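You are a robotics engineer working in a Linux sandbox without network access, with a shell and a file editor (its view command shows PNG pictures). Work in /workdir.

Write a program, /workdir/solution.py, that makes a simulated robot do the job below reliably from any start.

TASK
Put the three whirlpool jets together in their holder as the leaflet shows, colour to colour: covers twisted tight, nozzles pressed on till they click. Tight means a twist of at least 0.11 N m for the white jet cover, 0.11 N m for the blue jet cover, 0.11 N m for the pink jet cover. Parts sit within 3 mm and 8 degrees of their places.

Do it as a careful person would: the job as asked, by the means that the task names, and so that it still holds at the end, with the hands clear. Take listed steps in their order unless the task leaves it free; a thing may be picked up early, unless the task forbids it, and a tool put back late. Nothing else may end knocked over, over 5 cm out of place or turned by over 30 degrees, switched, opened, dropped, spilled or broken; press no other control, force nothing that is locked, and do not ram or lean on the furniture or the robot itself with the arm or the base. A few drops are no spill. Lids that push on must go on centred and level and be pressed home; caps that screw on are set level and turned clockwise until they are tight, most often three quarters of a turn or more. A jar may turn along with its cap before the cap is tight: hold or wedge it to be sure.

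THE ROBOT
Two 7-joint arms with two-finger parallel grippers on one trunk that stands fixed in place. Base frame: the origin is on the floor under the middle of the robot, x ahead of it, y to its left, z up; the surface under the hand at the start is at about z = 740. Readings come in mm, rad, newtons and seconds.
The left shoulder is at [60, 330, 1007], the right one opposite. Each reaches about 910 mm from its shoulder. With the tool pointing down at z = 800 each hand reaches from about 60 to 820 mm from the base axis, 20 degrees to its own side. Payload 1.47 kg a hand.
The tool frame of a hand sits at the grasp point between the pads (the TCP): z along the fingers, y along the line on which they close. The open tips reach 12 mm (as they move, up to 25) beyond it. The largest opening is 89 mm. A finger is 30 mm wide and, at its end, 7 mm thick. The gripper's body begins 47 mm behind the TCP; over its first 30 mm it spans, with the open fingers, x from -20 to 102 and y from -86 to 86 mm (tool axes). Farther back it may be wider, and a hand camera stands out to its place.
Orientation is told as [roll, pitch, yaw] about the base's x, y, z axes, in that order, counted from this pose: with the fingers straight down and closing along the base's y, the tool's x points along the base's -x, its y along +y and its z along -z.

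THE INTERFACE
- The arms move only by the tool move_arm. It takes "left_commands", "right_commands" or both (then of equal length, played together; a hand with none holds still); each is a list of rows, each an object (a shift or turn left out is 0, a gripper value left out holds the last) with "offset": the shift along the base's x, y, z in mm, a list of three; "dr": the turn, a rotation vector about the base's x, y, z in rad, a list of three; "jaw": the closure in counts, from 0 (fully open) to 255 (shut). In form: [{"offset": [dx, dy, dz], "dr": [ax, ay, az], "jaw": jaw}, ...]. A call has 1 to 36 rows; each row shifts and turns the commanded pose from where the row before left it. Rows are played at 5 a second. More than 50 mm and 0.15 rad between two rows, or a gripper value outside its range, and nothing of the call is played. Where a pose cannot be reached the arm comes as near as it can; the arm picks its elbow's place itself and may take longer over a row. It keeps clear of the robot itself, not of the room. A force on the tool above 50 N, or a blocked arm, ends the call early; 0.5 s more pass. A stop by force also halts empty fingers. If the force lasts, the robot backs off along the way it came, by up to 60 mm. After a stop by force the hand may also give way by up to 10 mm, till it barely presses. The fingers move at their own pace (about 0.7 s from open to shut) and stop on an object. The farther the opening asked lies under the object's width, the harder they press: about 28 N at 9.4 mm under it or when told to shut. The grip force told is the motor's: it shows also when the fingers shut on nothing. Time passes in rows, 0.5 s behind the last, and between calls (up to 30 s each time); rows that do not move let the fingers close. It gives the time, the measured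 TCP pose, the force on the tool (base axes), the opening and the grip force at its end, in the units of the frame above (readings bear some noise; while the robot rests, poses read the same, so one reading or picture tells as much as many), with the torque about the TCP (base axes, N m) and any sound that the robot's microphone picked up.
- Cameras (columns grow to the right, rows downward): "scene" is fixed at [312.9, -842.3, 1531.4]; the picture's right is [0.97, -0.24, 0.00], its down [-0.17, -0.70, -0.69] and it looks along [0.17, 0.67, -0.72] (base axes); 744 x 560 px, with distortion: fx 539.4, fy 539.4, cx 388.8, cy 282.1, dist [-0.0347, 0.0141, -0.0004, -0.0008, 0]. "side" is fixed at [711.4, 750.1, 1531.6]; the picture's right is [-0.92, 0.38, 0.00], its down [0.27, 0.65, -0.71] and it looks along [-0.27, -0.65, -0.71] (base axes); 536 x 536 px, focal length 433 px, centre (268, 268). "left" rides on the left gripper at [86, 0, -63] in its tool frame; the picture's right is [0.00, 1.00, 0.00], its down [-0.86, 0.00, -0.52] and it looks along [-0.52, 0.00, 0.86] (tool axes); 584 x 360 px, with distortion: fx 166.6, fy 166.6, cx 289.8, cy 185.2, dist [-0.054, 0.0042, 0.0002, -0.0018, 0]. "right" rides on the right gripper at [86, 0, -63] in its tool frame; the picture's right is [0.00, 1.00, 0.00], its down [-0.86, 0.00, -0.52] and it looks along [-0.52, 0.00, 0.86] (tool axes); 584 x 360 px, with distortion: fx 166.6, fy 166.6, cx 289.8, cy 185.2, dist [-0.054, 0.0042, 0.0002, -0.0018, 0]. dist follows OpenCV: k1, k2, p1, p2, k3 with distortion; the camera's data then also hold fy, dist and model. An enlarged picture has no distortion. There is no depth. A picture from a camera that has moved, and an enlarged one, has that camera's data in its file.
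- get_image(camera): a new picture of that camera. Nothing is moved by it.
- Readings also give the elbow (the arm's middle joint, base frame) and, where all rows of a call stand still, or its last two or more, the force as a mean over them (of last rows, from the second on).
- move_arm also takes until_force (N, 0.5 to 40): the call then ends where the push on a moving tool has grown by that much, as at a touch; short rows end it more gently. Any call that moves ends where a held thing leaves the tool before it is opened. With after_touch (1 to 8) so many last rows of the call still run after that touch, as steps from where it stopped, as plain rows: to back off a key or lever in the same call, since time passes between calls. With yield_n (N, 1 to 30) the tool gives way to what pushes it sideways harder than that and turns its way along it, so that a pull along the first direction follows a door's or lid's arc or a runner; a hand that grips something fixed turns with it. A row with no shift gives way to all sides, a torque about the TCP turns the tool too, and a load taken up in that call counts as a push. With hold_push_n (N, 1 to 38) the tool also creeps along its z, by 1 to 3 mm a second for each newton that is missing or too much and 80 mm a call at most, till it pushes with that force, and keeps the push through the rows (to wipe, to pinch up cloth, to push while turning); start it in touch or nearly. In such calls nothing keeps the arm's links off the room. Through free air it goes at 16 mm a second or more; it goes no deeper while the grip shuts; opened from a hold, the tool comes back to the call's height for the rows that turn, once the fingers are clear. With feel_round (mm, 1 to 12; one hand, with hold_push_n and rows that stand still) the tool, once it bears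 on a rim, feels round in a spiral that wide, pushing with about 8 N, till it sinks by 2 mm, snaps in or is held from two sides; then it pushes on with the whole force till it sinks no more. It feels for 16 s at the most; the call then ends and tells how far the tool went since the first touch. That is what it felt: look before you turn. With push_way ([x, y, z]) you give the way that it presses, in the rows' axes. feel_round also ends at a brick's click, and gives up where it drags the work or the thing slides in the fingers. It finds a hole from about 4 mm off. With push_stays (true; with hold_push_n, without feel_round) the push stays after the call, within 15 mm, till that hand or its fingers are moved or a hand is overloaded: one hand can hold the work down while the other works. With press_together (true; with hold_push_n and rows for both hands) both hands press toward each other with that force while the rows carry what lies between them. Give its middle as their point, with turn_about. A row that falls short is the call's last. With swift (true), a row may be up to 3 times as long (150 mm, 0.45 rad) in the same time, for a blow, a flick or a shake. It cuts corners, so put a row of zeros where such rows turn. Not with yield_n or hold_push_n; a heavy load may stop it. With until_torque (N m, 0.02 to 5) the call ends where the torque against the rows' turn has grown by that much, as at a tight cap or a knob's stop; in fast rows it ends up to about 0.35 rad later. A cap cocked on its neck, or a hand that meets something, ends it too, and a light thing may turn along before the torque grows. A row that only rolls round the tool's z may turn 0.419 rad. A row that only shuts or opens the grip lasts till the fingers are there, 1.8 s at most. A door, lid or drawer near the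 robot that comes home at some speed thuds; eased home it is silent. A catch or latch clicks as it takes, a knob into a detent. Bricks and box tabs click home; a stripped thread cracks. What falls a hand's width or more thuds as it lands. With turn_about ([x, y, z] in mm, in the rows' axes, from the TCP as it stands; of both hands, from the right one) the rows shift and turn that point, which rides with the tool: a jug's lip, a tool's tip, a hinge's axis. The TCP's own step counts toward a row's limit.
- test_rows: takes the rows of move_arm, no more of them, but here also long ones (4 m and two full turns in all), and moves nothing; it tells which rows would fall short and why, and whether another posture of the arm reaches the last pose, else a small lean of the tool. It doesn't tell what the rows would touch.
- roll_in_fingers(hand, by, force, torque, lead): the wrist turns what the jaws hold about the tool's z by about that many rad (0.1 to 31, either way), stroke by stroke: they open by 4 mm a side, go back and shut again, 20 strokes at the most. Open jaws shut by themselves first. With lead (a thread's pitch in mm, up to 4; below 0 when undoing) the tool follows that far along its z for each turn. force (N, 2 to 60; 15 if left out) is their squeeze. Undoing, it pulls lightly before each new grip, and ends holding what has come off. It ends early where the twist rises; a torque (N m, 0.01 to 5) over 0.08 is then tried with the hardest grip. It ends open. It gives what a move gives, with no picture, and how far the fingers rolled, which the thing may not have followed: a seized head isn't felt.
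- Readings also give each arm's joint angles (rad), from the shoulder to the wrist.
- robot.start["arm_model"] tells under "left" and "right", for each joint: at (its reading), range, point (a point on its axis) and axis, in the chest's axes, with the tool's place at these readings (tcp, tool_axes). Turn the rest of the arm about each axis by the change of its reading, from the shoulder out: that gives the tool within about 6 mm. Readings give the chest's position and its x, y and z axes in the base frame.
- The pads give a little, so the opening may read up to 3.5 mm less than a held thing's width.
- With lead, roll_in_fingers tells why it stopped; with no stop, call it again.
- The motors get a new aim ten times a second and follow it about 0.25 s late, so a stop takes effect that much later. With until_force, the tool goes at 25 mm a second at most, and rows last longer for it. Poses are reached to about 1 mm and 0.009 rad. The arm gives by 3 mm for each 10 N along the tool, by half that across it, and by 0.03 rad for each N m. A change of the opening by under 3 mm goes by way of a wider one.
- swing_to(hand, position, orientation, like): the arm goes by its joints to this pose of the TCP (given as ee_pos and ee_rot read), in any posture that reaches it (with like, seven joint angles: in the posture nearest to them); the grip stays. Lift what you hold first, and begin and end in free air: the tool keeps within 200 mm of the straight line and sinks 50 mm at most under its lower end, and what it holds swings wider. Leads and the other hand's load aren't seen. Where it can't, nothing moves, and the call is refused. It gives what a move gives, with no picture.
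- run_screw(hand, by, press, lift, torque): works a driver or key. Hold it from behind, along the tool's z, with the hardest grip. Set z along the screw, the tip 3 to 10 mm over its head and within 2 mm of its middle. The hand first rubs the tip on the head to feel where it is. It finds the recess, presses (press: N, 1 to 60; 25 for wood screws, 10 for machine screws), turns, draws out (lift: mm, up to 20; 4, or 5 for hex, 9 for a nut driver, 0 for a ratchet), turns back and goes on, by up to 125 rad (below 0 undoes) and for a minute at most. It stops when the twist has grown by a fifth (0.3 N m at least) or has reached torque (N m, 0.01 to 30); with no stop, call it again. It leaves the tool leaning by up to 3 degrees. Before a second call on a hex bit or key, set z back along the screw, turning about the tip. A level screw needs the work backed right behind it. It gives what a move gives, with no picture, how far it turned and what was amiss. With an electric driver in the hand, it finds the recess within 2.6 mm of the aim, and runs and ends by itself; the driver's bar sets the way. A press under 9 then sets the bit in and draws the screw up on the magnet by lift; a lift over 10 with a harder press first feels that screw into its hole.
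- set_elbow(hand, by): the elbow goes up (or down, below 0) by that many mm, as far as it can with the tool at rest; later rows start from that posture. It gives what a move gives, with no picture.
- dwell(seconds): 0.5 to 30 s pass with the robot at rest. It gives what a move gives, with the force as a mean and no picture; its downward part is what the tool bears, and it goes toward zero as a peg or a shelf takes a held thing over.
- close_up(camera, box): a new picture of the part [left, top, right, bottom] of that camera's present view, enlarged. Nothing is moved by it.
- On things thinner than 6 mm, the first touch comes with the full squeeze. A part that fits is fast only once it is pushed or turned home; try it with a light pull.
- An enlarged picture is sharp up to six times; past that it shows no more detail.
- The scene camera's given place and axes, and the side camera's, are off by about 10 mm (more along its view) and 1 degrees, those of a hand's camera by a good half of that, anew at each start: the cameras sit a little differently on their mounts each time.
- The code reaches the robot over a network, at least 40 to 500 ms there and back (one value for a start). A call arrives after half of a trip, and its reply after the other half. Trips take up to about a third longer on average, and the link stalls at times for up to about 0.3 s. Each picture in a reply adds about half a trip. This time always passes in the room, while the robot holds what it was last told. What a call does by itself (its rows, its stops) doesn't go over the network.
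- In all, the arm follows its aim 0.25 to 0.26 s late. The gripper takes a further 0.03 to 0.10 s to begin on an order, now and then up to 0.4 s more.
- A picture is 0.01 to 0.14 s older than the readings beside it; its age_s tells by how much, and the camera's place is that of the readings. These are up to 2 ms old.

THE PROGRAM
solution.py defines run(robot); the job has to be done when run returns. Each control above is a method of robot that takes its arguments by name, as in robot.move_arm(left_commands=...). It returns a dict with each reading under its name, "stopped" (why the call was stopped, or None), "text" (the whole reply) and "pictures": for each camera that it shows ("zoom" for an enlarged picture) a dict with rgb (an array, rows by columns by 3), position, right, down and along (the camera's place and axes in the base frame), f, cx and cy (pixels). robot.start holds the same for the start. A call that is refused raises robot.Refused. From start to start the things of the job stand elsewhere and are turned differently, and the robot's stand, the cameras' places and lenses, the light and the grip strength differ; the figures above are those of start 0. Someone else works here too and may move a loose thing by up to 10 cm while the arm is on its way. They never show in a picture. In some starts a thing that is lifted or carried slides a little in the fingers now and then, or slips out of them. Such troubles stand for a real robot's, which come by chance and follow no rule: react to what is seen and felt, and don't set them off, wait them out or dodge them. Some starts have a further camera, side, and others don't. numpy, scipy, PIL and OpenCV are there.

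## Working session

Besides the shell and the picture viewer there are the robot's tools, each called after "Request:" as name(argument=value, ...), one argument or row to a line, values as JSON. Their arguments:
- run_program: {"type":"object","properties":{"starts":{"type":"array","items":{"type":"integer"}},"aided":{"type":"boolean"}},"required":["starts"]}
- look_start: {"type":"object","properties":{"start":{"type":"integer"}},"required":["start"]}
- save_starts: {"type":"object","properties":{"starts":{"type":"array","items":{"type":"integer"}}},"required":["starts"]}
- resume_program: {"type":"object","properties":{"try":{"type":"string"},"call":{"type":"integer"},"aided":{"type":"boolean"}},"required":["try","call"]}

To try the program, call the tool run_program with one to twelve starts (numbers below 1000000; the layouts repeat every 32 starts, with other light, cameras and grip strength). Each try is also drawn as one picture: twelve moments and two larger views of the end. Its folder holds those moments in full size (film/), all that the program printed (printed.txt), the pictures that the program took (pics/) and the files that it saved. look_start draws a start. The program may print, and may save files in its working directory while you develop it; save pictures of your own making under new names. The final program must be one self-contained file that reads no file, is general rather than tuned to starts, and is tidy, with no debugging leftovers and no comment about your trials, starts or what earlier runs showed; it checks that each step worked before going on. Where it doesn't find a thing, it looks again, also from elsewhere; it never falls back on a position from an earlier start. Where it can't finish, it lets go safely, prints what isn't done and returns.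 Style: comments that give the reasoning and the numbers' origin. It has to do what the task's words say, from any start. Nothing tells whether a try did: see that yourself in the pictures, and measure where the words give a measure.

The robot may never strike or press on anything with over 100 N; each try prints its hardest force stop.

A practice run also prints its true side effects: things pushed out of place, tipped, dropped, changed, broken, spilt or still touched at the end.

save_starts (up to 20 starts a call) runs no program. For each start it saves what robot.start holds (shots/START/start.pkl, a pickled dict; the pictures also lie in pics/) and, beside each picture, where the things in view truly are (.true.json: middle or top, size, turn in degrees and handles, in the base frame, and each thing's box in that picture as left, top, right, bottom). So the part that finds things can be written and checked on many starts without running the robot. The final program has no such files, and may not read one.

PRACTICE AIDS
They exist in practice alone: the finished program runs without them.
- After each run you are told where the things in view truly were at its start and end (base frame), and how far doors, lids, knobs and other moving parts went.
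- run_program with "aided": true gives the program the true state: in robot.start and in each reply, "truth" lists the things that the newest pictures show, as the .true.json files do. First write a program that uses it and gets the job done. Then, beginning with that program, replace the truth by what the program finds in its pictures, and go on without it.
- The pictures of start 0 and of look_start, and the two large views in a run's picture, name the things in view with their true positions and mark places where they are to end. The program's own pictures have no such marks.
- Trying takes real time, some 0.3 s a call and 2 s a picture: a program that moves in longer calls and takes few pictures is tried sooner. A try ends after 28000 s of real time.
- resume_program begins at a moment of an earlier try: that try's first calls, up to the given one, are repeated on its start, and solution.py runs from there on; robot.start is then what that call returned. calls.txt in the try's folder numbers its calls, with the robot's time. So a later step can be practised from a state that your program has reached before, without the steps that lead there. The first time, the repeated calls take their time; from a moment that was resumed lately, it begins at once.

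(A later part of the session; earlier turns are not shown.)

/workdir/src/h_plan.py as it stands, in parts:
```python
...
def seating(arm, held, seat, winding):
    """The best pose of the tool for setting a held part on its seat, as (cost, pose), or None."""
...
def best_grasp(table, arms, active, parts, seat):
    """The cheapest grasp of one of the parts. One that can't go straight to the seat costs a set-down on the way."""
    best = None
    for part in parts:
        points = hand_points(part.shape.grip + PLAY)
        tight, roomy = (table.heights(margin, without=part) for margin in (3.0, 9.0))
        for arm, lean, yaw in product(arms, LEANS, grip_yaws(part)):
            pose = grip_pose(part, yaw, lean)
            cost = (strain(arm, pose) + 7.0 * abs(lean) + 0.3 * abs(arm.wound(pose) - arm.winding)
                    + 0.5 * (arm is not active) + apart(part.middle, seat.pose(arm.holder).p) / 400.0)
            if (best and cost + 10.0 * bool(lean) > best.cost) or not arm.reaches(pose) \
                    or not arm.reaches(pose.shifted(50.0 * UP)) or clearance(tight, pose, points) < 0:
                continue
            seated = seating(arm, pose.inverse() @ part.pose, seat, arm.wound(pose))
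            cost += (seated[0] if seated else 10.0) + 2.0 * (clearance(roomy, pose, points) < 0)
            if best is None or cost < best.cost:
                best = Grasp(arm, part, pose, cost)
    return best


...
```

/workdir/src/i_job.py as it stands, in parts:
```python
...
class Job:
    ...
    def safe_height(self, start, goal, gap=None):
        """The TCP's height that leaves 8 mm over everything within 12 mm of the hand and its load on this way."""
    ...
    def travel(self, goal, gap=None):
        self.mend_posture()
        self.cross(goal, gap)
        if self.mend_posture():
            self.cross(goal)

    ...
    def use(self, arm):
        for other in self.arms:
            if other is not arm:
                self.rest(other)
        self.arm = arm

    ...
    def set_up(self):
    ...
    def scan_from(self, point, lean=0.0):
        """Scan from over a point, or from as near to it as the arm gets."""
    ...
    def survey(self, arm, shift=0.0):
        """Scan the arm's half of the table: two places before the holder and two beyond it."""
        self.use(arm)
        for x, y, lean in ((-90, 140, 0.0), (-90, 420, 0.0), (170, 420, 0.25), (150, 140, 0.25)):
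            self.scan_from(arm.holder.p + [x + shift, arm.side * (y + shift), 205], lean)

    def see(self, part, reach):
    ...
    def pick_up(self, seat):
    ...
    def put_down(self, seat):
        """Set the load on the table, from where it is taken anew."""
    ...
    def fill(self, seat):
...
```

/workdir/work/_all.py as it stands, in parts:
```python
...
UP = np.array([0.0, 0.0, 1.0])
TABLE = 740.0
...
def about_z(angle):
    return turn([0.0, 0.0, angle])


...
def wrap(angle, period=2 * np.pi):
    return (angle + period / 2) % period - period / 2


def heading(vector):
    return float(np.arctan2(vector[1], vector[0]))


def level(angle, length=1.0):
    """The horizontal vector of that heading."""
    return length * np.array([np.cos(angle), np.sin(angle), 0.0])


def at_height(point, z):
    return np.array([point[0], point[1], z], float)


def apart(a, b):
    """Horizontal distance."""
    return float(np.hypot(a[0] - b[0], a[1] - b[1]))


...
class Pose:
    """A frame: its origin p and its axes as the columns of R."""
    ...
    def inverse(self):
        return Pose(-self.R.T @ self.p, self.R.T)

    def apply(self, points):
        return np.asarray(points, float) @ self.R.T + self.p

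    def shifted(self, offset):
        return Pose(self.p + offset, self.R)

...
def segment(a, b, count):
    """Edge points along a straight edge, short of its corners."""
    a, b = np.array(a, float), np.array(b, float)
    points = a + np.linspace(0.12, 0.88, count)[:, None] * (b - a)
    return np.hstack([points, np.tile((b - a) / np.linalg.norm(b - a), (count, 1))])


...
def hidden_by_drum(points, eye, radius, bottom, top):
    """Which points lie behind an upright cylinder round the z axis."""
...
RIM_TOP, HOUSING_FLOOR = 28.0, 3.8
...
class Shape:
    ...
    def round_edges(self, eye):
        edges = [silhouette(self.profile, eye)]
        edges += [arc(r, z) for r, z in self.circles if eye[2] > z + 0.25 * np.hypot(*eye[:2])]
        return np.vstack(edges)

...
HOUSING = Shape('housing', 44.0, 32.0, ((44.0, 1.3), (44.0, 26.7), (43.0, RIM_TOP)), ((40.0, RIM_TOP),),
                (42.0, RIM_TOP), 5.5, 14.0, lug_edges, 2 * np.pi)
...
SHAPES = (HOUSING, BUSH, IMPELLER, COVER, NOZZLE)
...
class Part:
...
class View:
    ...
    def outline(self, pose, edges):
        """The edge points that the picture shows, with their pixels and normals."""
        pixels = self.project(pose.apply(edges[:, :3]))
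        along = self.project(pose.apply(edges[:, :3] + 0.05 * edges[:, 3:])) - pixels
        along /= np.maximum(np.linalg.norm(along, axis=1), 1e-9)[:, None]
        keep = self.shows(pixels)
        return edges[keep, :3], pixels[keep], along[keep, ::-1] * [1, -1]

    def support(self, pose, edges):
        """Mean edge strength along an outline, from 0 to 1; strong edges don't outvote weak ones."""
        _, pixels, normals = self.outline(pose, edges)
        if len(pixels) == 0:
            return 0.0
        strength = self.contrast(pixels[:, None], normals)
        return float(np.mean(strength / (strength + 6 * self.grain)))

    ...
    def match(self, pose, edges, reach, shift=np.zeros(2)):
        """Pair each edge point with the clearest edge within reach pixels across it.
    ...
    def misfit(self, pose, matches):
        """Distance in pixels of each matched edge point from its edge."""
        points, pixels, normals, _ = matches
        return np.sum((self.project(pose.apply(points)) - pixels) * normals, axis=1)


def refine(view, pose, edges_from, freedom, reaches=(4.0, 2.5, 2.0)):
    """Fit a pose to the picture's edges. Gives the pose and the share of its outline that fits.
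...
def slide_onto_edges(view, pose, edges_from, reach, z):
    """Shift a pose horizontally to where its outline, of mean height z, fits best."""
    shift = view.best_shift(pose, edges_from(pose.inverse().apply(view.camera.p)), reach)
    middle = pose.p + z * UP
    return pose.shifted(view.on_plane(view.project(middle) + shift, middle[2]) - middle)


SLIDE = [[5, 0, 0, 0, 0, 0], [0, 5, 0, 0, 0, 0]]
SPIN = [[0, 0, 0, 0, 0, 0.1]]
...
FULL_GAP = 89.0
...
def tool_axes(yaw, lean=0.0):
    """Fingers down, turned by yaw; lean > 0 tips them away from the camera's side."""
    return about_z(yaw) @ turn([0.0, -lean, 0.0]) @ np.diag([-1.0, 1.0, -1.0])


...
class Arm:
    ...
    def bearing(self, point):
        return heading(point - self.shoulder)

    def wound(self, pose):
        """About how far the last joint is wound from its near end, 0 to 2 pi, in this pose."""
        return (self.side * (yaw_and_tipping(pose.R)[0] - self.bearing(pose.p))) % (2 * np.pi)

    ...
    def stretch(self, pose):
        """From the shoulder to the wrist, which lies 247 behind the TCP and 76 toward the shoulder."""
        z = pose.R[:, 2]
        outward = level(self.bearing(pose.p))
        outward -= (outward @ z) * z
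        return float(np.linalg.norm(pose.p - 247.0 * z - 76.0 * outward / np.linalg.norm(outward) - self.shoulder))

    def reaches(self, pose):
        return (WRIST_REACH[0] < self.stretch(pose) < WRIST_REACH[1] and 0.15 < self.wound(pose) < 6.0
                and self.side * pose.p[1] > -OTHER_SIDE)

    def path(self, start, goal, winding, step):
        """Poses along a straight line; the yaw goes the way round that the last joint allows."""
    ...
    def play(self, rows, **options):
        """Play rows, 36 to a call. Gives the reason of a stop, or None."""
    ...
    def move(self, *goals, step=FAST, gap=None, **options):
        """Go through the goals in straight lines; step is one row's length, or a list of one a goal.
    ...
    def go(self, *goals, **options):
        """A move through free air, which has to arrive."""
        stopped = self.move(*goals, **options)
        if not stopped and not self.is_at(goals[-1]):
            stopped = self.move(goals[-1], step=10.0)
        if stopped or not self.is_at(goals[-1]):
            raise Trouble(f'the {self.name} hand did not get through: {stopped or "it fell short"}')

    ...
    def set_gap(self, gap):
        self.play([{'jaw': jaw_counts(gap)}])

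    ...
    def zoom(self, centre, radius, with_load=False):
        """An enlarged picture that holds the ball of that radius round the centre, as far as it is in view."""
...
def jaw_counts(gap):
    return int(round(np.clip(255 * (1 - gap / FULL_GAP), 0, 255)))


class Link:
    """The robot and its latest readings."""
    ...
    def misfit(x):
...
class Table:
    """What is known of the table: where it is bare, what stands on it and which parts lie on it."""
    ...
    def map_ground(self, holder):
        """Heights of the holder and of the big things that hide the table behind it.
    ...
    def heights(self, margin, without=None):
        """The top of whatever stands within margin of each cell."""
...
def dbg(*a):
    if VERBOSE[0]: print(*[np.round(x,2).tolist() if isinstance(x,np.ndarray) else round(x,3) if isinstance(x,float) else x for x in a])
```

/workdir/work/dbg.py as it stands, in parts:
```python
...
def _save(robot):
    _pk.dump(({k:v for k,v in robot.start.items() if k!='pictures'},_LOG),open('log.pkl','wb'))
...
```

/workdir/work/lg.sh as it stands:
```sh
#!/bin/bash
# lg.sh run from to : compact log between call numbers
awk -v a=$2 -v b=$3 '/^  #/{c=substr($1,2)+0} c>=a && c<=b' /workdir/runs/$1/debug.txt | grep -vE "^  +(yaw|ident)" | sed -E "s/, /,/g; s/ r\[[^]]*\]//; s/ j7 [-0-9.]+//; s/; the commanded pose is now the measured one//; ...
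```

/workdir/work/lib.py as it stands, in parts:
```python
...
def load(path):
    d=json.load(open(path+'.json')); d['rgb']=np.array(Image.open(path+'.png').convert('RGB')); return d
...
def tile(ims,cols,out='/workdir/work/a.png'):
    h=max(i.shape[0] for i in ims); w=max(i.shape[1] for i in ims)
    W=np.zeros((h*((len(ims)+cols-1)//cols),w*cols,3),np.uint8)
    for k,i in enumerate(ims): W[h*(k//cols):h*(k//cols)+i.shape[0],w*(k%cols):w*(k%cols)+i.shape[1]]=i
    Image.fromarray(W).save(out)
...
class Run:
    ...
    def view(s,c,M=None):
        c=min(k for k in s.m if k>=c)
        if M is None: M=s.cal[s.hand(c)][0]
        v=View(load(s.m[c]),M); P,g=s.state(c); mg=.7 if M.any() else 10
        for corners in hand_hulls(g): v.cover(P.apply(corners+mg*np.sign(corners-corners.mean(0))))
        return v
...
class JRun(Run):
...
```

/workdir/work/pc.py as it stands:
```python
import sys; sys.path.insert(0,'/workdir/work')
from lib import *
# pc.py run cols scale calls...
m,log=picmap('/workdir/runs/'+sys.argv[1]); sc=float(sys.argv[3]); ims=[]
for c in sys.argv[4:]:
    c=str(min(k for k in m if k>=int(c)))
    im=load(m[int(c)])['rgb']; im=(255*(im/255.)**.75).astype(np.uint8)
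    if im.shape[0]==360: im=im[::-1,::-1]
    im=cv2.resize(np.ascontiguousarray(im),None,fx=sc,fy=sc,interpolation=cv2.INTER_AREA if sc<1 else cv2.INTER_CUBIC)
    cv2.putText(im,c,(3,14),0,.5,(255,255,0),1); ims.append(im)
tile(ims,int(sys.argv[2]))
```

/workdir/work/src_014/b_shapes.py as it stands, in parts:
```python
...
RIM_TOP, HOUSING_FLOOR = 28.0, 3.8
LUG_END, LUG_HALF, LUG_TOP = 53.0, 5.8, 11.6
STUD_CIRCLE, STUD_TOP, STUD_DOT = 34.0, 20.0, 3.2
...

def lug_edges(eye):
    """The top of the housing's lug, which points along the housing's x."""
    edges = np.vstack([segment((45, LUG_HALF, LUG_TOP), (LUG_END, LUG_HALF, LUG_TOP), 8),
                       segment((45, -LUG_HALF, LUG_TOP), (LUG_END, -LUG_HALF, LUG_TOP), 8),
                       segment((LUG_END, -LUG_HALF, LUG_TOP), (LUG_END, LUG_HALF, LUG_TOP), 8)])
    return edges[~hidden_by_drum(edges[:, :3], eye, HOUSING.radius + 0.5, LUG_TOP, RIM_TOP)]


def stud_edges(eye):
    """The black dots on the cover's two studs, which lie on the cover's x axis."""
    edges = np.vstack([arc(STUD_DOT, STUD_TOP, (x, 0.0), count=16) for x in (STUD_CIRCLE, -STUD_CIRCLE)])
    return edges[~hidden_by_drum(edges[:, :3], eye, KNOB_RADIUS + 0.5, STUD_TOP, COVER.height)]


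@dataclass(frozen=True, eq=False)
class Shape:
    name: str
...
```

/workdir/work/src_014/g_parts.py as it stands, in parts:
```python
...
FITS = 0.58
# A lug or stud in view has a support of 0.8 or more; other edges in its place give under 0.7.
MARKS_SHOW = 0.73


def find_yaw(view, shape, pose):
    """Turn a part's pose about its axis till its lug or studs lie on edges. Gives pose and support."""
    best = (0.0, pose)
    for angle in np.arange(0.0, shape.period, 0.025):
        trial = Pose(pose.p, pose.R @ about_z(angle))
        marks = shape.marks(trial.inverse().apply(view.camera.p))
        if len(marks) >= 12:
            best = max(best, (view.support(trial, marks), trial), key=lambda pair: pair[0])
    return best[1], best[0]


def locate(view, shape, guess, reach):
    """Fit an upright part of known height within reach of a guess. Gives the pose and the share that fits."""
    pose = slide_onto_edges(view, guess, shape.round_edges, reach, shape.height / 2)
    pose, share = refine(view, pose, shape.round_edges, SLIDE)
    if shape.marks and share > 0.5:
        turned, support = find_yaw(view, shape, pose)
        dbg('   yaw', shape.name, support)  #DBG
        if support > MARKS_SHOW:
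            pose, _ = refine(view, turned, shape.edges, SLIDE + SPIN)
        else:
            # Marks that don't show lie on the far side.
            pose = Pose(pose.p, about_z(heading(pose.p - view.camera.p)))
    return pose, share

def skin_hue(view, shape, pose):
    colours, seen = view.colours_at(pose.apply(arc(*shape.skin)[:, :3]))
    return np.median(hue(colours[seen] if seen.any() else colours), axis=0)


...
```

View /workdir/work/a.png

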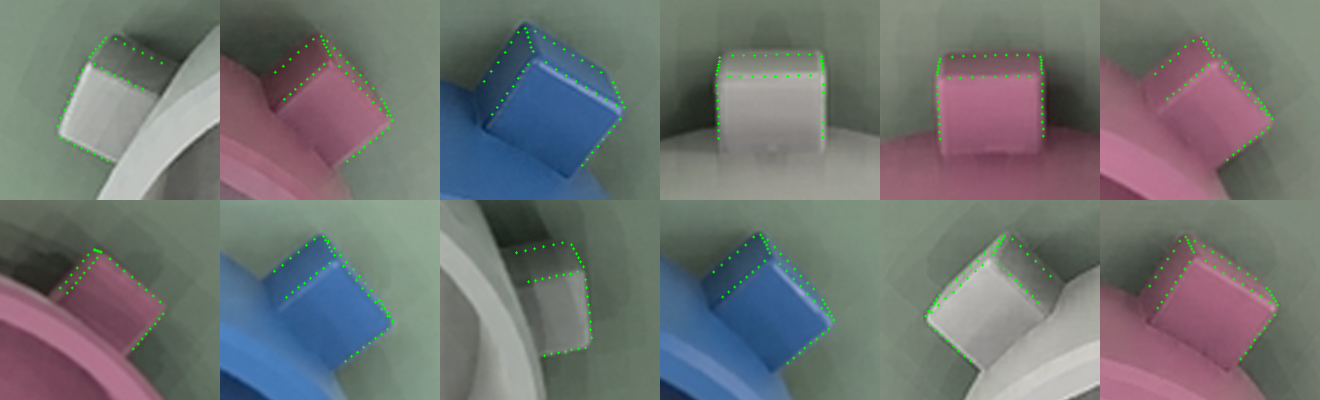

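```bash
cd /workdir; cat > work/t17.py <<'E'
import sys; sys.path.insert(0,'/workdir/work')
from lib import *
data=pickle.load(open('/workdir/work/lugs.pkl','rb')); RR={}
def box_edges(eye,crease,END=53,HALF=5.8,TOP=11.6,FOOT=3.8,tag=False):
    front,left,right=eye[0]>END,eye[1]>HALF,eye[1]<-HALF
    E=[]
    def add(a,b,fa,fb,n):
        if fa!=fb or (crease and fa): E.append(segment(a,b,n))
    add((END,-HALF,TOP),(END,HALF,TOP),True,front,8)
    add((END,-HALF,FOOT),(END,HALF,FOOT),False,front,8)
    for y,side in((HALF,left),(-HALF,right)):
        add((45,y,TOP),(END,y,TOP),True,side,8)
        add((45,y,FOOT),(END,y,FOOT),False,side,6)
        add((END,y,FOOT),(END,y,TOP),front,side,6)
    E=np.vstack(E)
    return E[~hidden_by_drum(E[:,:3],eye,44.5,TOP,RIM_TOP)]
V=[]
for run,c,kind,p,yaw in data:
    if run not in RR: RR[run]=JRun(run)
    v=RR[run].view(c); V.append((v,p,yaw,abs(wrap(yaw-heading(v.camera.p-p))),kind))
# fit dims
M=[]
for v,p,yaw,off,kind in V:
    if off<1.4 and kind=='hover':
        t,_=refine(v,Pose(p,about_z(yaw)),lambda e:box_edges(e,False),SPIN)
        M.append((v,t,v.match(t,box_edges(t.inverse().apply(v.camera.p),False),3.0)))
def res(x):
    out=[]
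    for (v,t,m),a in zip(M,x[4:]):
        P=m[0].copy(); P[:,0]=45+(P[:,0]-45)*(x[0]-45)/8; P[:,1]*=x[1]/5.8; P[:,2]=x[3]+(P[:,2]-3.8)*(x[2]-x[3])/7.8
        out.append(v.misfit(Pose(t.p,t.R@about_z(a)),(P,)+m[1:]))
    return np.concatenate(out+[(x[:4]-[53,5.8,11.6,3.8])*1])
x=least_squares(res,np.r_[53,5.8,11.6,3.8,np.zeros(len(M))],loss='cauchy',f_scale=.5).x; print(len(M),x[:4].round(2),np.median(np.abs(res(x))))
D=tuple(x[:4])
models={'old':lug_edges,'sil':lambda e:box_edges(e,False,*D),'all':lambda e:box_edges(e,True,*D)}
for k,f in models.items():
    r=[];err=[]
    for v,p,yaw,off,kind in V:
        A=np.arange(0,2*np.pi,.02); S=[]
        for a in A:
            t=Pose(p,about_z(a)); m=f(t.inverse().apply(v.camera.p)); S.append(v.support(t,m) if len(m)>=12 else 0)
        S=np.array(S); near=np.abs(wrap(A-yaw))<.07; far=np.abs(wrap(A-yaw))>.4
        r.append((off,S[near].max(),S[far].max()))
        if off<1.1 and kind=='hover':
            t,_=refine(v,Pose(p,about_z(A[near][np.argmax(S[near])])),lambda e:np.vstack([HOUSING.round_edges(e),f(e)]),SLIDE+SPIN); err.append(np.degrees(wrap(t.yaw-yaw)))
    r=np.array(r); vis=r[:,0]<1.1
    print(k,vis.sum(),'true',np.round(np.sort(r[vis,1])[:6],2),'false',np.round(np.sort(r[:,2])[-6:],2),'err',np.round([np.mean(err),np.std(err),np.abs(err).max()],2))
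E
python3 work/t17.py
```

```text
49 [52.86  5.88 10.69  1.91] 0.2714069444309142
old 59 true [0.71 0.71 0.74 0.75 0.76 0.77] false [0.62 0.62 0.64 0.64 0.65 0.68] err [0.23 0.61 1.29]
sil 59 true [0.74 0.76 0.77 0.77 0.79 0.79] false [0.58 0.6  0.64 0.67 0.68 0.85] err [0.07 0.38 0.86]
all 59 true [0.73 0.75 0.76 0.76 0.76 0.77] false [0.62 0.63 0.63 0.64 0.64 0.85] err [0.06 0.37 0.84]
```

```bash
cd /workdir; python3 - <<'E'
import re
def sub(f,a,b):
    s=open(f).read(); assert s.count(a)==1,(f,a,s.count(a)); open(f,'w').write(s.replace(a,b))
b='src/b_shapes.py'
s=open(b).read()
i,j=s.index('def lug_edges'),s.index('def stud_edges')
s=s[:i]+'''def lug_edges(eye):
    """The outline of the housing's lug, a box along the housing's x. Its creases are left out: they glint."""
    front = eye[0] > LUG_END
    z = LUG_FOOT if front else LUG_TOP
    edges = [segment((LUG_END, -LUG_HALF, z), (LUG_END, LUG_HALF, z), 8)]
    for y in (LUG_HALF, -LUG_HALF):
        side = eye[1] / y > 1
        z = LUG_FOOT if side else LUG_TOP
        edges.append(segment((45, y, z), (LUG_END, y, z), 8))
        if side != front:
            edges.append(segment((LUG_END, y, LUG_FOOT), (LUG_END, y, LUG_TOP), 6))
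    edges = np.vstack(edges)
    return edges[~hidden_by_drum(edges[:, :3], eye, HOUSING.radius + 0.5, LUG_FOOT, RIM_TOP)]


'''+s[j:]
s=s.replace('LUG_END, LUG_HALF, LUG_TOP = 53.0, 5.8, 11.6','LUG_END, LUG_HALF, LUG_FOOT, LUG_TOP = 52.9, 5.9, 1.9, 10.7')
open(b,'w').write(s)
E
cat > work/t17.py <<'E'
import sys; sys.path.insert(0,'/workdir/work')
from lib import *
data=pickle.load(open('/workdir/work/lugs.pkl','rb')); RR={}; r=[]
for run,c,kind,p,yaw in data:
    if run not in RR: RR[run]=JRun(run)
    v=RR[run].view(c); off=abs(wrap(yaw-heading(v.camera.p-p)))
    A=np.arange(0,2*np.pi,.025); S=[];N=[]
    for a in A:
        t=Pose(p,about_z(a)); m=lug_edges(t.inverse().apply(v.camera.p)); n=len(v.outline(t,m)[0]) if len(m) else 0; N.append(n); S.append(v.support(t,m) if n>=16 else 0)
    S=np.array(S); near=np.abs(wrap(A-yaw))<.07; far=np.abs(wrap(A-yaw))>.4
    r.append((off,S[near].max(),S[far].max(),N[np.argmax(S*far)],kind=='hover'))
r=np.array(r); np.set_printoptions(suppress=True,linewidth=150)
print(np.round(r[np.argsort(-r[:,2])[:6]],2)); q=r[r[:,0]<1.7]; print(np.round(q[np.argsort(q[:,1])[:14]],2))
E
python3 work/t17.py
```

```text
[[ 1.33  0.9   0.67 30.    0.  ]
 [ 2.45  0.    0.66 30.    0.  ]
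 [ 1.09  0.79  0.63 30.    0.  ]
 [ 1.9   0.81  0.58 30.    0.  ]
 [ 0.32  0.93  0.56 30.    0.  ]
 [ 0.51  0.84  0.56 30.    0.  ]]
[[ 0.1   0.72  0.32 25.    1.  ]
 [ 0.46  0.74  0.31 16.    1.  ]
 [ 0.75  0.74  0.37 30.    1.  ]
 [ 0.03  0.74  0.35 25.    1.  ]
 [ 0.6   0.75  0.38 24.    1.  ]
 [ 0.81  0.76  0.33 16.    1.  ]
 [ 0.7   0.76  0.29 23.    1.  ]
 [ 0.84  0.77  0.39 25.    1.  ]
 [ 0.34  0.77  0.3  26.    1.  ]
 [ 0.48  0.78  0.28 22.    1.  ]
 [ 0.37  0.78  0.35 24.    1.  ]
 [ 1.36  0.79  0.39 30.    1.  ]
 [ 1.09  0.79  0.63 30.    0.  ]
 [ 0.1   0.79  0.34 26.    1.  ]]
```

```bash
cd /workdir; cat >> work/lib.py <<'E'
def restore(run,call=None):
    """Table and arms from a checkpoint"""
    d='/workdir/runs/'+run+'/'; cps=sorted(int(f.split('cp_')[1][:-4]) for f in glob.glob(d+'cp_*.pkl'))
    call=call or cps[-1]; cp=pickle.load(open(d+'cp_%d.pkl'%call,'rb')); cp0=pickle.load(open(d+'cp_%d.pkl'%cps[0],'rb'))
    s,log=pickle.load(open(d+'log.pkl','rb')); s['pictures']={h:load(d+'pics/000_'+h) for h in('left','right')}
    class Rb: start=s
    link=Link(Rb); link.reply=[l[2] for l in log[:call] if 'left_ee_pos' in l[2]][-1]
    for a,c in zip(link.arms,cp['arms']): a.mount,a.holder,a.table_hue,a.label_hues,a.aim=c[0],Pose(c[1],c[2]),c[3],c[4],Pose(c[5],c[6])
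    T=Table(); un=lambda b:np.unpackbits(b)[:T.bare.size].reshape(T.bare.shape).astype(bool)
    T.bare=un(cp0['bare']); T.map_ground(link.arms[1].holder); T.bare=un(cp['bare'])
    mk=lambda n,p,R,ring:Part([s for s in SHAPES if s.name==n][0],Pose(p,R),ring)
    T.loose=[mk(*x) for x in cp['loose']]; T.placed=[mk(*x) for x in cp['placed']]
    return T,link
def mapim(T,sc=.6):
    im=cv2.applyColorMap(np.clip((T.heights(3)-738)*1.5,0,255).astype(np.uint8),cv2.COLORMAP_JET)[...,::-1].copy(); im[~T.bare&(T.heights(3)<740)]=60
    return cv2.resize(im[::-1,::-1].copy(),None,fx=sc,fy=sc,interpolation=cv2.INTER_AREA)
E
python3 - <<'E'
import sys; sys.path.insert(0,'/workdir/work')
from lib import *
ims=[mapim(restore('016_start%d'%s,min(int(f.split('cp_')[1][:-4]) for f in glob.glob('/workdir/runs/016_start%d/cp_*'%s)))[0],.55) for s in (36,35,38,39,40,42,43,46,47)]
tile(ims,3)
E
```

```text
(no output)
```

View /workdir/work/a.png

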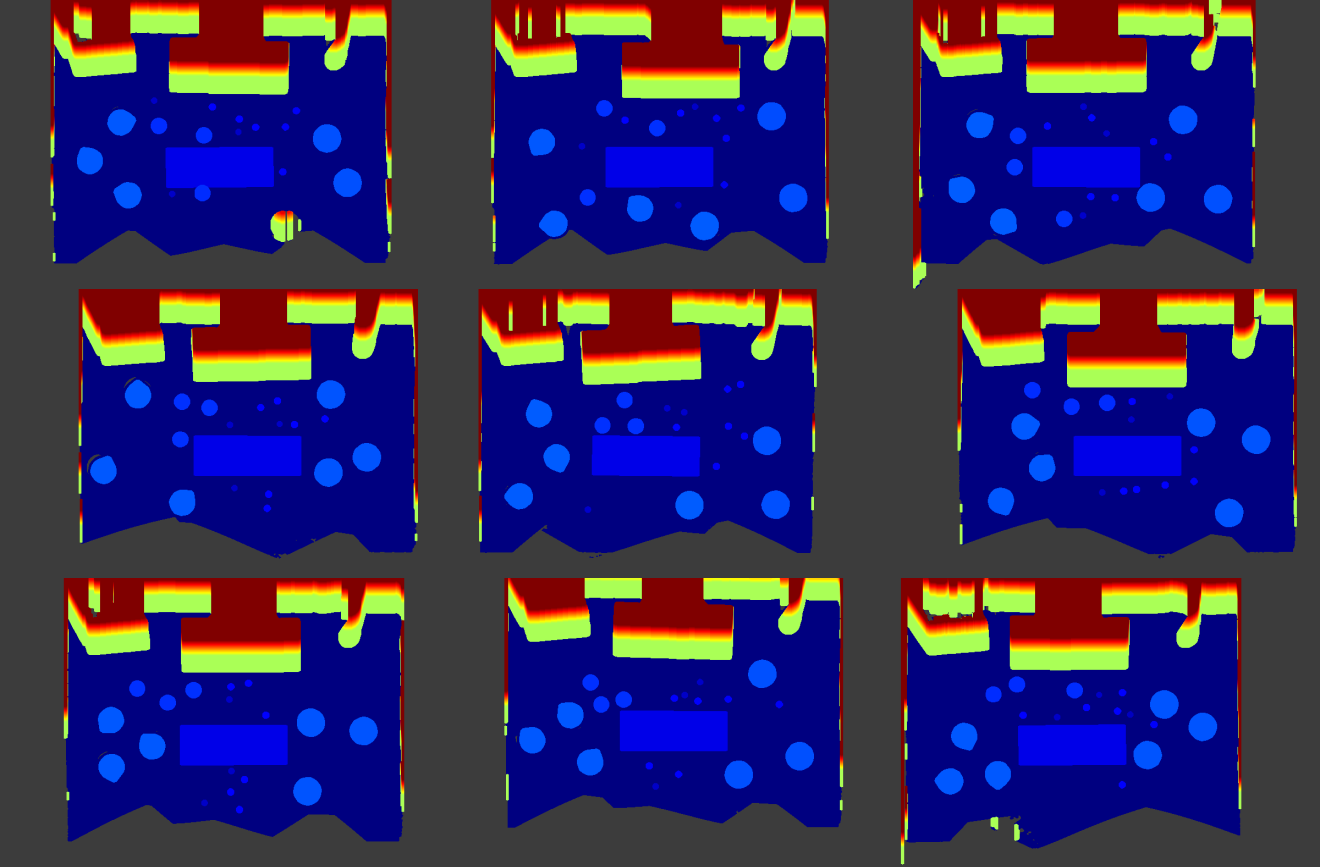

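```bash
cd /workdir; for s in 38 39 46; do for n in $(grep "left the tool" runs/016_start$s/debug.txt | grep '#' | awk '{print substr($1,2)}'); do echo "-- $s"; bash work/lg.sh 016_start$s $((n-4)) $n 150 | grep -v TROUBLE; done; done; echo 34; n=$(grep -B1 "HELD.*gap 0" runs/016_start34/debug.txt | head -1 | awk '{print substr($1,2)}'); grep -B9 "TROUBLE" runs/016_start34/debug.txt | sed -E "s/, /,/g; s/ r\[[^]]*\]//; s/ j7 [-0-9.]+//" | cut -c1-150
```

```text
-- 38
  #464 t773 l n7 {'until_force': 8.0} p[724.6,27.6,772.2] F[-0.1,-0.4,-0.3] M0.01 gap 33.6/0 
  #465 t774 l n1  p[724.6,27.4,772.7] F[-0.16,-0.13,0.32] M0.02 gap 18.5/28 
HELD [9.66,0.45,29.8] gap 18.5
  #466 t775 l n4  p[725.3,27.6,780.4] F[-0.6,0.2,-0.1] M0.01 gap 18.5/28 
REST [676.0,64.0,741.07]
  #467 t777 l n3  p[724.9,28.6,804.1] F[-0.1,0.9,0.5] M-0.01 gap 18.5/28 
  #468 t782 l n36  p[694.3,46.4,803.4] F[1.0,0.0,0.1] M0.02 gap 0.1/23 stopped in row 23 (left hand): the held thing left the tool
-- 39
  #70 t101 l n7 {'until_force': 8.0} p[487.7,422.6,779.3] F[0.7,0.3,0.9] M0.02 gap 19.6/0 
  #71 t102 l n1  p[487.8,422.7,779.4] F[0.31,0.2,0.0] M0.0 gap 5.6/27 
HELD [-0.02,0.78,38.85] gap 5.6
  #72 t104 l n4  p[487.7,422.4,788.4] F[0.0,0.2,-0.5] M0.0 gap 5.6/27 
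  #73 t106 l n5  p[487.9,421.3,830.1] F[-0.5,-0.6,0.5] M0.02 gap 5.6/27 
  #74 t108 l n24  p[522.4,310.2,829.7] F[0.0,-0.9,0.2] M0.0 gap 0.0/22 stopped in row 7 (left hand): the held thing left the tool
-- 39
  #85 t128 l n7 {'until_force': 8.0} p[495.6,398.7,779.4] F[0.3,0.7,-0.6] M-0.04 gap 19.1/0 
  #86 t129 l n1  p[495.6,398.7,779.4] F[0.2,0.2,0.3] M0.01 gap 5.5/27 
HELD [0.91,0.56,38.95] gap 5.5
  #87 t131 l n4  p[495.9,398.0,788.2] F[-0.5,-0.3,-0.1] M0.0 gap 5.5/27 
  #88 t132 l n4  p[496.0,398.4,814.9] F[0.3,-0.1,0.2] M-0.02 gap 0.0/22 
  #89 t133 l n21  p[496.2,396.2,814.8] F[-0.2,-1.3,0.0] M0.0 gap 0.0/22 stopped in row 1 (left hand): the held thing left the tool
-- 46
  #236 t422 l n5 {'until_force': 8.0} p[688.2,211.8,790.8] F[0.4,-0.3,0.4] M-0.02 gap 29.6/0 
  #237 t425 l n7 {'until_force': 8.0} p[688.5,211.0,782.2] F[-0.1,0.2,0.0] M-0.02 gap 29.6/0 
  #238 t426 l n1  p[688.5,211.0,782.3] F[0.21,-0.17,0.06] M0.04 gap 15.7/28 
HELD [-0.65,0.47,41.76] gap 15.7
  #239 t428 l n4  p[688.4,210.9,791.1] F[-1.1,-1.3,-1.0] M-0.04 gap 15.7/28 
  #240 t430 l n5  p[687.7,210.6,832.0] F[-0.5,-0.1,0.6] M0.0 gap 0.0/23 stopped in row 5 (left hand): the held thing left the tool
-- 46
  #270 t478 l n7 {'until_force': 8.0} p[706.5,130.1,781.1] F[0.6,-0.6,-0.2] M-0.01 gap 29.7/0 
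  #271 t480 l n1  p[706.6,130.4,781.2] F[-0.05,-0.02,0.2] M0.04 gap 15.0/28 
HELD [-0.16,0.49,40.67] gap 15.0
  #272 t481 l n4  p[706.1,130.3,790.1] F[0.5,0.7,-0.5] M0.0 gap 15.0/27 
REST [452.0,-160.0,740.43]
  #273 t484 l n5  p[706.3,131.0,836.1] F[0.4,0.3,-0.7] M0.0 gap 15.2/29 
  #274 t486 l n21  p[600.8,7.7,836.6] F[-0.4,-1.4,-0.1] M0.03 gap 0.0/23 stopped in row 8 (left hand): the held thing left the tool
34
GRASP left bush [477.99,-16.45,740.73] yaw/tip 0.785 [0.0,-0.0,0.0] wound 1.477 stretch 467.038 cost 0.417
  #158 t251 l n6  p[477.5,-15.6,807.7] F[-0.28,0.1,-0.02] M0.01 gap 88.6/0 
  #159 pic close_up
SEE bush 0.971 moved [0.45,0.08,0.0] yaw 0.0
  #160 t253 l n2  p[477.7,-15.7,807.6] F[1.0,1.0,0.2] M-0.01 gap 30.6/0 
  #161 t256 l n9 {'until_force': 8.0} p[477.9,-16.2,776.0] F[0.6,0.3,0.4] M0.03 gap 30.6/0 
  #162 t258 l n7 {'until_force': 8.0} p[478.6,-15.3,766.7] F[-0.4,0.3,0.8] M0.01 gap 30.6/0 
  #163 t258 l n1  p[478.5,-15.4,766.7] F[0.0,-0.24,0.0] M0.01 gap 0.1/15 
HELD [0.92,-0.67,25.97] gap 0.1
TROUBLE the bush is not in the fingers as it should be (gap 0.1 mm)
```

```bash
cd /workdir; n=$(grep "left the tool" runs/016_start46/debug.txt | grep '#' | tail -1| awk '{print substr($1,2)}'); bash work/lg.sh 016_start46 $n $((n+12)) 150 | cut -c1-130; python3 work/pc.py 016_start46 2 1 $((n+1)) $((n+8))
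```

```text
  #274 t486 l n21  p[600.8,7.7,836.6] F[-0.4,-1.4,-0.1] M0.03 gap 0.0/23 stopped in row 8 (left hand): the held thing left the too
TROUBLE the left hand did not get through: stopped in row 8 (left hand): the held thing left the tool
  #275 t487 l n1  p[603.2,12.0,836.6] F[-0.12,-0.08,-0.06] M-0.04 gap 9.8/0 
  #276 t490 l n9  p[603.8,11.6,881.6] F[-0.2,0.2,-0.6] M-0.02 gap 9.8/0 
  #277 t491 l n4  p[605.8,16.8,930.1] F[-0.07,0.13,0.28] M-0.02 gap 88.9/0 
  #278 pic get_image
  #279 pic close_up
  #280 pic close_up
  #281 pic close_up
GRASP left impeller [768.77,251.03,740.43] yaw/tip 0.262 [0.05,-0.19,0.0] wound 0.371 stretch 596.41 cost 13.229
  #282 t497 l n10  p[775.9,256.9,809.6] F[0.49,0.37,0.27] M0.0 gap 88.9/0 
  #283 pic close_up
SEE impeller 0.81 moved [-0.31,0.15,0.0] yaw 0.0
  #284 t499 l n2  p[775.8,256.6,809.7] F[-0.3,0.5,0.2] M0.0 gap 29.8/0 
  #285 t500 l n5 {'until_force': 8.0} p[775.6,256.3,792.6] F[0.1,0.6,-0.9] M0.01 gap 29.8/0 
  #286 t502 l n3  p[772.6,252.8,792.7] F[0.0,-0.6,0.4] M0.0 gap 29.8/0 
```

View /workdir/work/a.png

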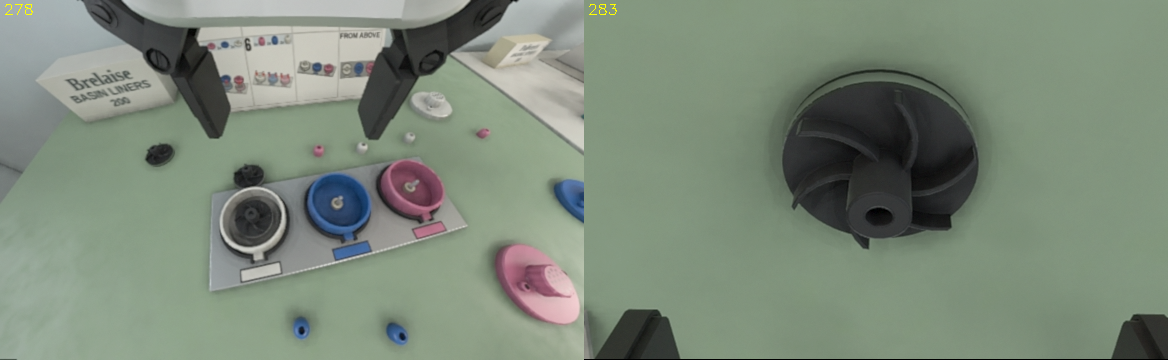

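```bash
cd /workdir
python3 - <<'E'
def sub(f,a,b):
    s=open(f).read(); assert s.count(a)==1,(f,a,s.count(a)); open(f,'w').write(s.replace(a,b))
g='src/g_parts.py'
sub(g,'''# A lug or stud in view has a support of 0.8 or more; other edges in its place give under 0.7.
MARKS_SHOW = 0.73
''','''# Seen from near, a lug or stud has a support of over 0.7; other edges in its place give under 0.6.
MARKS_SHOW = 0.65


def marks_support(view, shape, pose):
    """The support of a part's lug or studs, or None where too little of them is in view."""
    marks = shape.marks(pose.inverse().apply(view.camera.p))
    return view.support(pose, marks) if len(marks) and len(view.outline(pose, marks)[0]) >= 16 else None
''')
s=open(g).read()
i,j=s.index('def find_yaw'),s.index('def skin_hue')
s=s[:i]+'''def find_yaw(view, shape, pose):
    """Turn a part's pose about its axis till its lug or studs lie on edges. Gives None if they don't show."""
    trials = [Pose(pose.p, pose.R @ about_z(angle)) for angle in np.arange(0.0, shape.period, 0.025)]
    supports = [marks_support(view, shape, trial) or 0.0 for trial in trials]
    dbg('   yaw', shape.name, max(supports))  #DBG
    return trials[np.argmax(supports)] if max(supports) > MARKS_SHOW else None


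def locate(view, shape, guess, reach):
    """Fit a part of known height and tilt within reach of a guess. Gives the pose and the share that fits."""
    pose = slide_onto_edges(view, guess, shape.round_edges, reach, shape.height / 2)
    pose, share = refine(view, pose, shape.round_edges, SLIDE)
    if shape.marks and share > 0.5:
        turned = find_yaw(view, shape, pose)
        if turned:
            pose, _ = refine(view, turned, shape.edges, SLIDE + [[0, 0, 0, *(0.1 * pose.R[:, 2])]])
        elif marks_support(view, shape, pose) is not None:
            # They aren't where they were thought to be, nor anywhere else in view: so they are on the far side.
            pose = Pose(pose.p, pose.R @ about_z(heading(pose.p - view.camera.p) - pose.yaw))
    return pose, share


'''+s[j:]
open(g,'w').write(s)
sub('src/h_plan.py','0.3 * abs(arm.wound(pose) - arm.winding)','0.45 * abs(arm.wound(pose) - arm.winding)')
sub('src/i_job.py','''        """Scan the arm's half of the table: two places before the holder and two beyond it."""
        self.use(arm)
        for x, y, lean in ((-90, 140, 0.0), (-90, 420, 0.0), (170, 420, 0.25), (150, 140, 0.25)):
            self.scan_from(arm.holder.p + [x + shift, arm.side * (y + shift), 205], lean)
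''','''        """Scan the arm's half of the table from six places; a picture reaches from 160 before the hand to 290 past it."""
        self.use(arm)
        for x, y, lean in ((540, 140, 0.0), (370, 140, 0.0), (370, 420, 0.0), (540, 420, 0.0),
                           (720, 420, 0.25), (700, 140, 0.25)):
            self.scan_from(np.array([x + shift, arm.holder.p[1] + arm.side * (y + shift), TABLE + 205.0]), lean)
''')
E
cat > work/mkres.py <<'E'
# mkres.py run call main.py : dev build that resumes from a checkpoint
import sys,pickle,base64,zlib,glob,subprocess
run,call,main=sys.argv[1:4]; d='/workdir/runs/'+run+'/'
cps=sorted(int(f.split('cp_')[1][:-4]) for f in glob.glob(d+'cp_*.pkl'))
cp=pickle.load(open(d+'cp_%s.pkl'%call,'rb')); s,log=pickle.load(open(d+'log.pkl','rb'))
cp['model']=s['arm_model']; cp['start']={k:v for k,v in s.items() if k!='truth'}
import json,numpy as np
cp['pics']={h:json.load(open(d+'pics/000_%s.json'%h)) for h in('left','right')}
cp['last']={k:v for k,v in [l[2] for l in log[:int(call)] if 'left_ee_pos' in l[2]][-1].items() if k!='truth'}
open('/workdir/work/_res.py','w').write('''
import base64,zlib
_CP=_pk.loads(zlib.decompress(base64.b64decode(%r)))
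def _restore(robot):
    cp=_CP; st=dict(cp['start']); st['pictures']={h:dict(p,rgb=np.zeros((360,584,3),np.uint8)) for h,p in cp['pics'].items()}
    class Rb:
        start=st
        def __getattr__(s,k): return getattr(robot,k)
    job=Job(Rb()); job.link.reply=cp['last']
    for a,c in zip(job.arms,cp['arms']): a.mount,a.holder,a.table_hue,a.label_hues,a.aim=c[0],Pose(c[1],c[2]),c[3],c[4],Pose(c[5],c[6])
    T=job.table; T.bare=np.unpackbits(cp['bare'])[:T.bare.size].reshape(T.bare.shape).astype(bool); T.map_ground(job.arms[1].holder)
    mk=lambda n,p,R,ring:Part([s for s in SHAPES if s.name==n][0],Pose(p,R),ring)
    T.loose=[mk(*x) for x in cp['loose']]; T.placed=[mk(*x) for x in cp['placed']]
    job.done=job.seats[:cp['done']]; job.arm=[a for a in job.arms if a.name==cp['arm']][0]
    return job,Rb()
'''%base64.b64encode(zlib.compress(pickle.dumps(cp)))+open('/workdir/work/'+main).read())
subprocess.run(['bash','/workdir/work/build.sh','_res.py'])
E
cat > work/m7.py <<'E'
# drops parts over the holder and photographs them (aided)
def hunt_views(job,centre,radius):
    arm=job.arm; b=arm.bearing(centre); out=[]
    for ahead,aside in ((-10,0),(55,55),(55,-55)):
        p=at_height(centre+about_z(b)@[ahead,aside,0],TABLE+115)
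        pose=Pose(p,tool_axes(b+arm.side*.45))
        while not arm.reaches(pose): pose=pose.shifted(level(b,-5) if arm.stretch(pose)>400 else [0,5*arm.side,0])
        job.travel(pose,FULL_GAP); arm.zoom(centre,radius); out.append(len(_LOG))
    return out
def drop(job,seat,rng,recs):
    for _ in range(3):
        job.pick_up(seat)
        if seating(job.arm,job.arm.load.pose,seat,0.): break
        job.put_down(seat)
    arm=job.arm; shape=arm.load.shape
    for _ in range(200):
        spot=arm.holder.apply([rng.uniform(-85,70),rng.uniform(-200,200),0])
        if arm.side*spot[1]>-120 and all(apart(spot,r['spot'])>r['r']+shape.radius+12 for r in recs): break
    a=rng.uniform(0,7); R=tool_axes(arm.bearing(spot)+arm.side*np.clip(arm.winding,.8,5.4))
    A=Pose(at_height(spot-level(a,60),TABLE),R); B=Pose(at_height(spot+level(a,40),TABLE),R); z=job.safe_height(A,B)
    job.travel(Pose(at_height(A.p,z),R))
    rows=[{'offset':level(a,25).tolist()} for _ in range(4)]; rows[2]['jaw']=jaw_counts(arm.gap+14)
    arm.play(rows); arm.aim=arm.pose; ring=arm.load.ring; arm.load=None
    arm.go(arm.aim.shifted(40*UP),gap=FULL_GAP)
    centre=at_height(spot+np.append(rng.uniform(-35,35,2),0),TABLE+15)
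    calls=hunt_views(job,centre,80+shape.radius)
    T=job.table; P=lambda p:(p.shape.name,p.pose.p,p.pose.R,p.ring)
    recs.append(dict(shape=shape.name,ring=ring,spot=spot,r=shape.radius,centre=centre,calls=calls,loose=[P(p) for p in T.loose],placed=[P(p) for p in T.placed if p.pose.p[2]>TABLE+3],arm=arm.name))
    _pk.dump(recs,open('drops.pkl','wb'))
def run(robot):
    job=Job(robot); job.set_up(); recs=[]
    k=int(abs(robot.start['left_ee_pos'][0]*10)+abs(robot.start['right_ee_pos'][1]*10)); rng=np.random.default_rng(k)
    first=_FIRST[round(job.arms[0].holder.p[1]/50)]
    try:
        for seat in job.seats[:first]: job.fill(seat); job.done.append(seat)
        rest=job.seats[first:]
        todo={1:rest[:2]+rest[2:5],4:rest[:5]+rest[8:11],9:rest[3:6]+rest[:3],12:rest}[first]
        for seat in todo:
            try: drop(job,seat,rng,recs)
            except (Trouble,GiveUp) as e:
                print(e); job.arm.load=None; job.arm.set_gap(60); job.arm.move(job.arm.aim.shifted(60*UP))
    finally: _save(robot)
_FIRST={0:4,1:12,-1:9,2:1,-2:12}
E
bash work/build.sh m7.py; for s in 0 1 2 3 5 6 8 9 10 11 12 13 14 15; do python3 - <<E
import json
T=json.load(open('/workdir/shots/$s/pics/000_scene.true.json'))
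print($s,[ (k,v) for k,v in T.items() if k!='things'].__repr__()[:150]) if $s==0 else None
E
done; grep -h "^CAL" runs/01[46]_start*/debug.txt | awk 'NR%2==0{print $(NF-3),$(NF-2)}' | paste <(ls -d runs/01[46]_start*) - | tr '\n' ';'
```

```text
1604 solution.py
0 [('time_s', 0.0)]
runs/014_start1	[600.72, -49.32,;runs/014_start12	[549.67, 1.07,;runs/014_start13	[600.16, -49.85,;runs/014_start2	[601.01, -50.49,;runs/014_start3	[550.13, -0.45,;runs/014_start4	[550.45, -0.05,;runs/014_start5	[600.64, 50.29,;runs/014_start9	[549.39, -0.27,;runs/016_start34	[600.15, -49.58,;runs/016_start35	[550.24, 0.69,;runs/016_start36	[549.01, -0.16,;runs/016_start38	[549.98, 49.49,;runs/016_start39	[551.04, -100.38,;runs/016_start40	[550.48, 49.97,;runs/016_start42	[550.43, -100.15,;runs/016_start43	[550.06, -50.62,;runs/016_start46	[600.77, -50.15,;runs/016_start47	[549.62, 100.4,;
```

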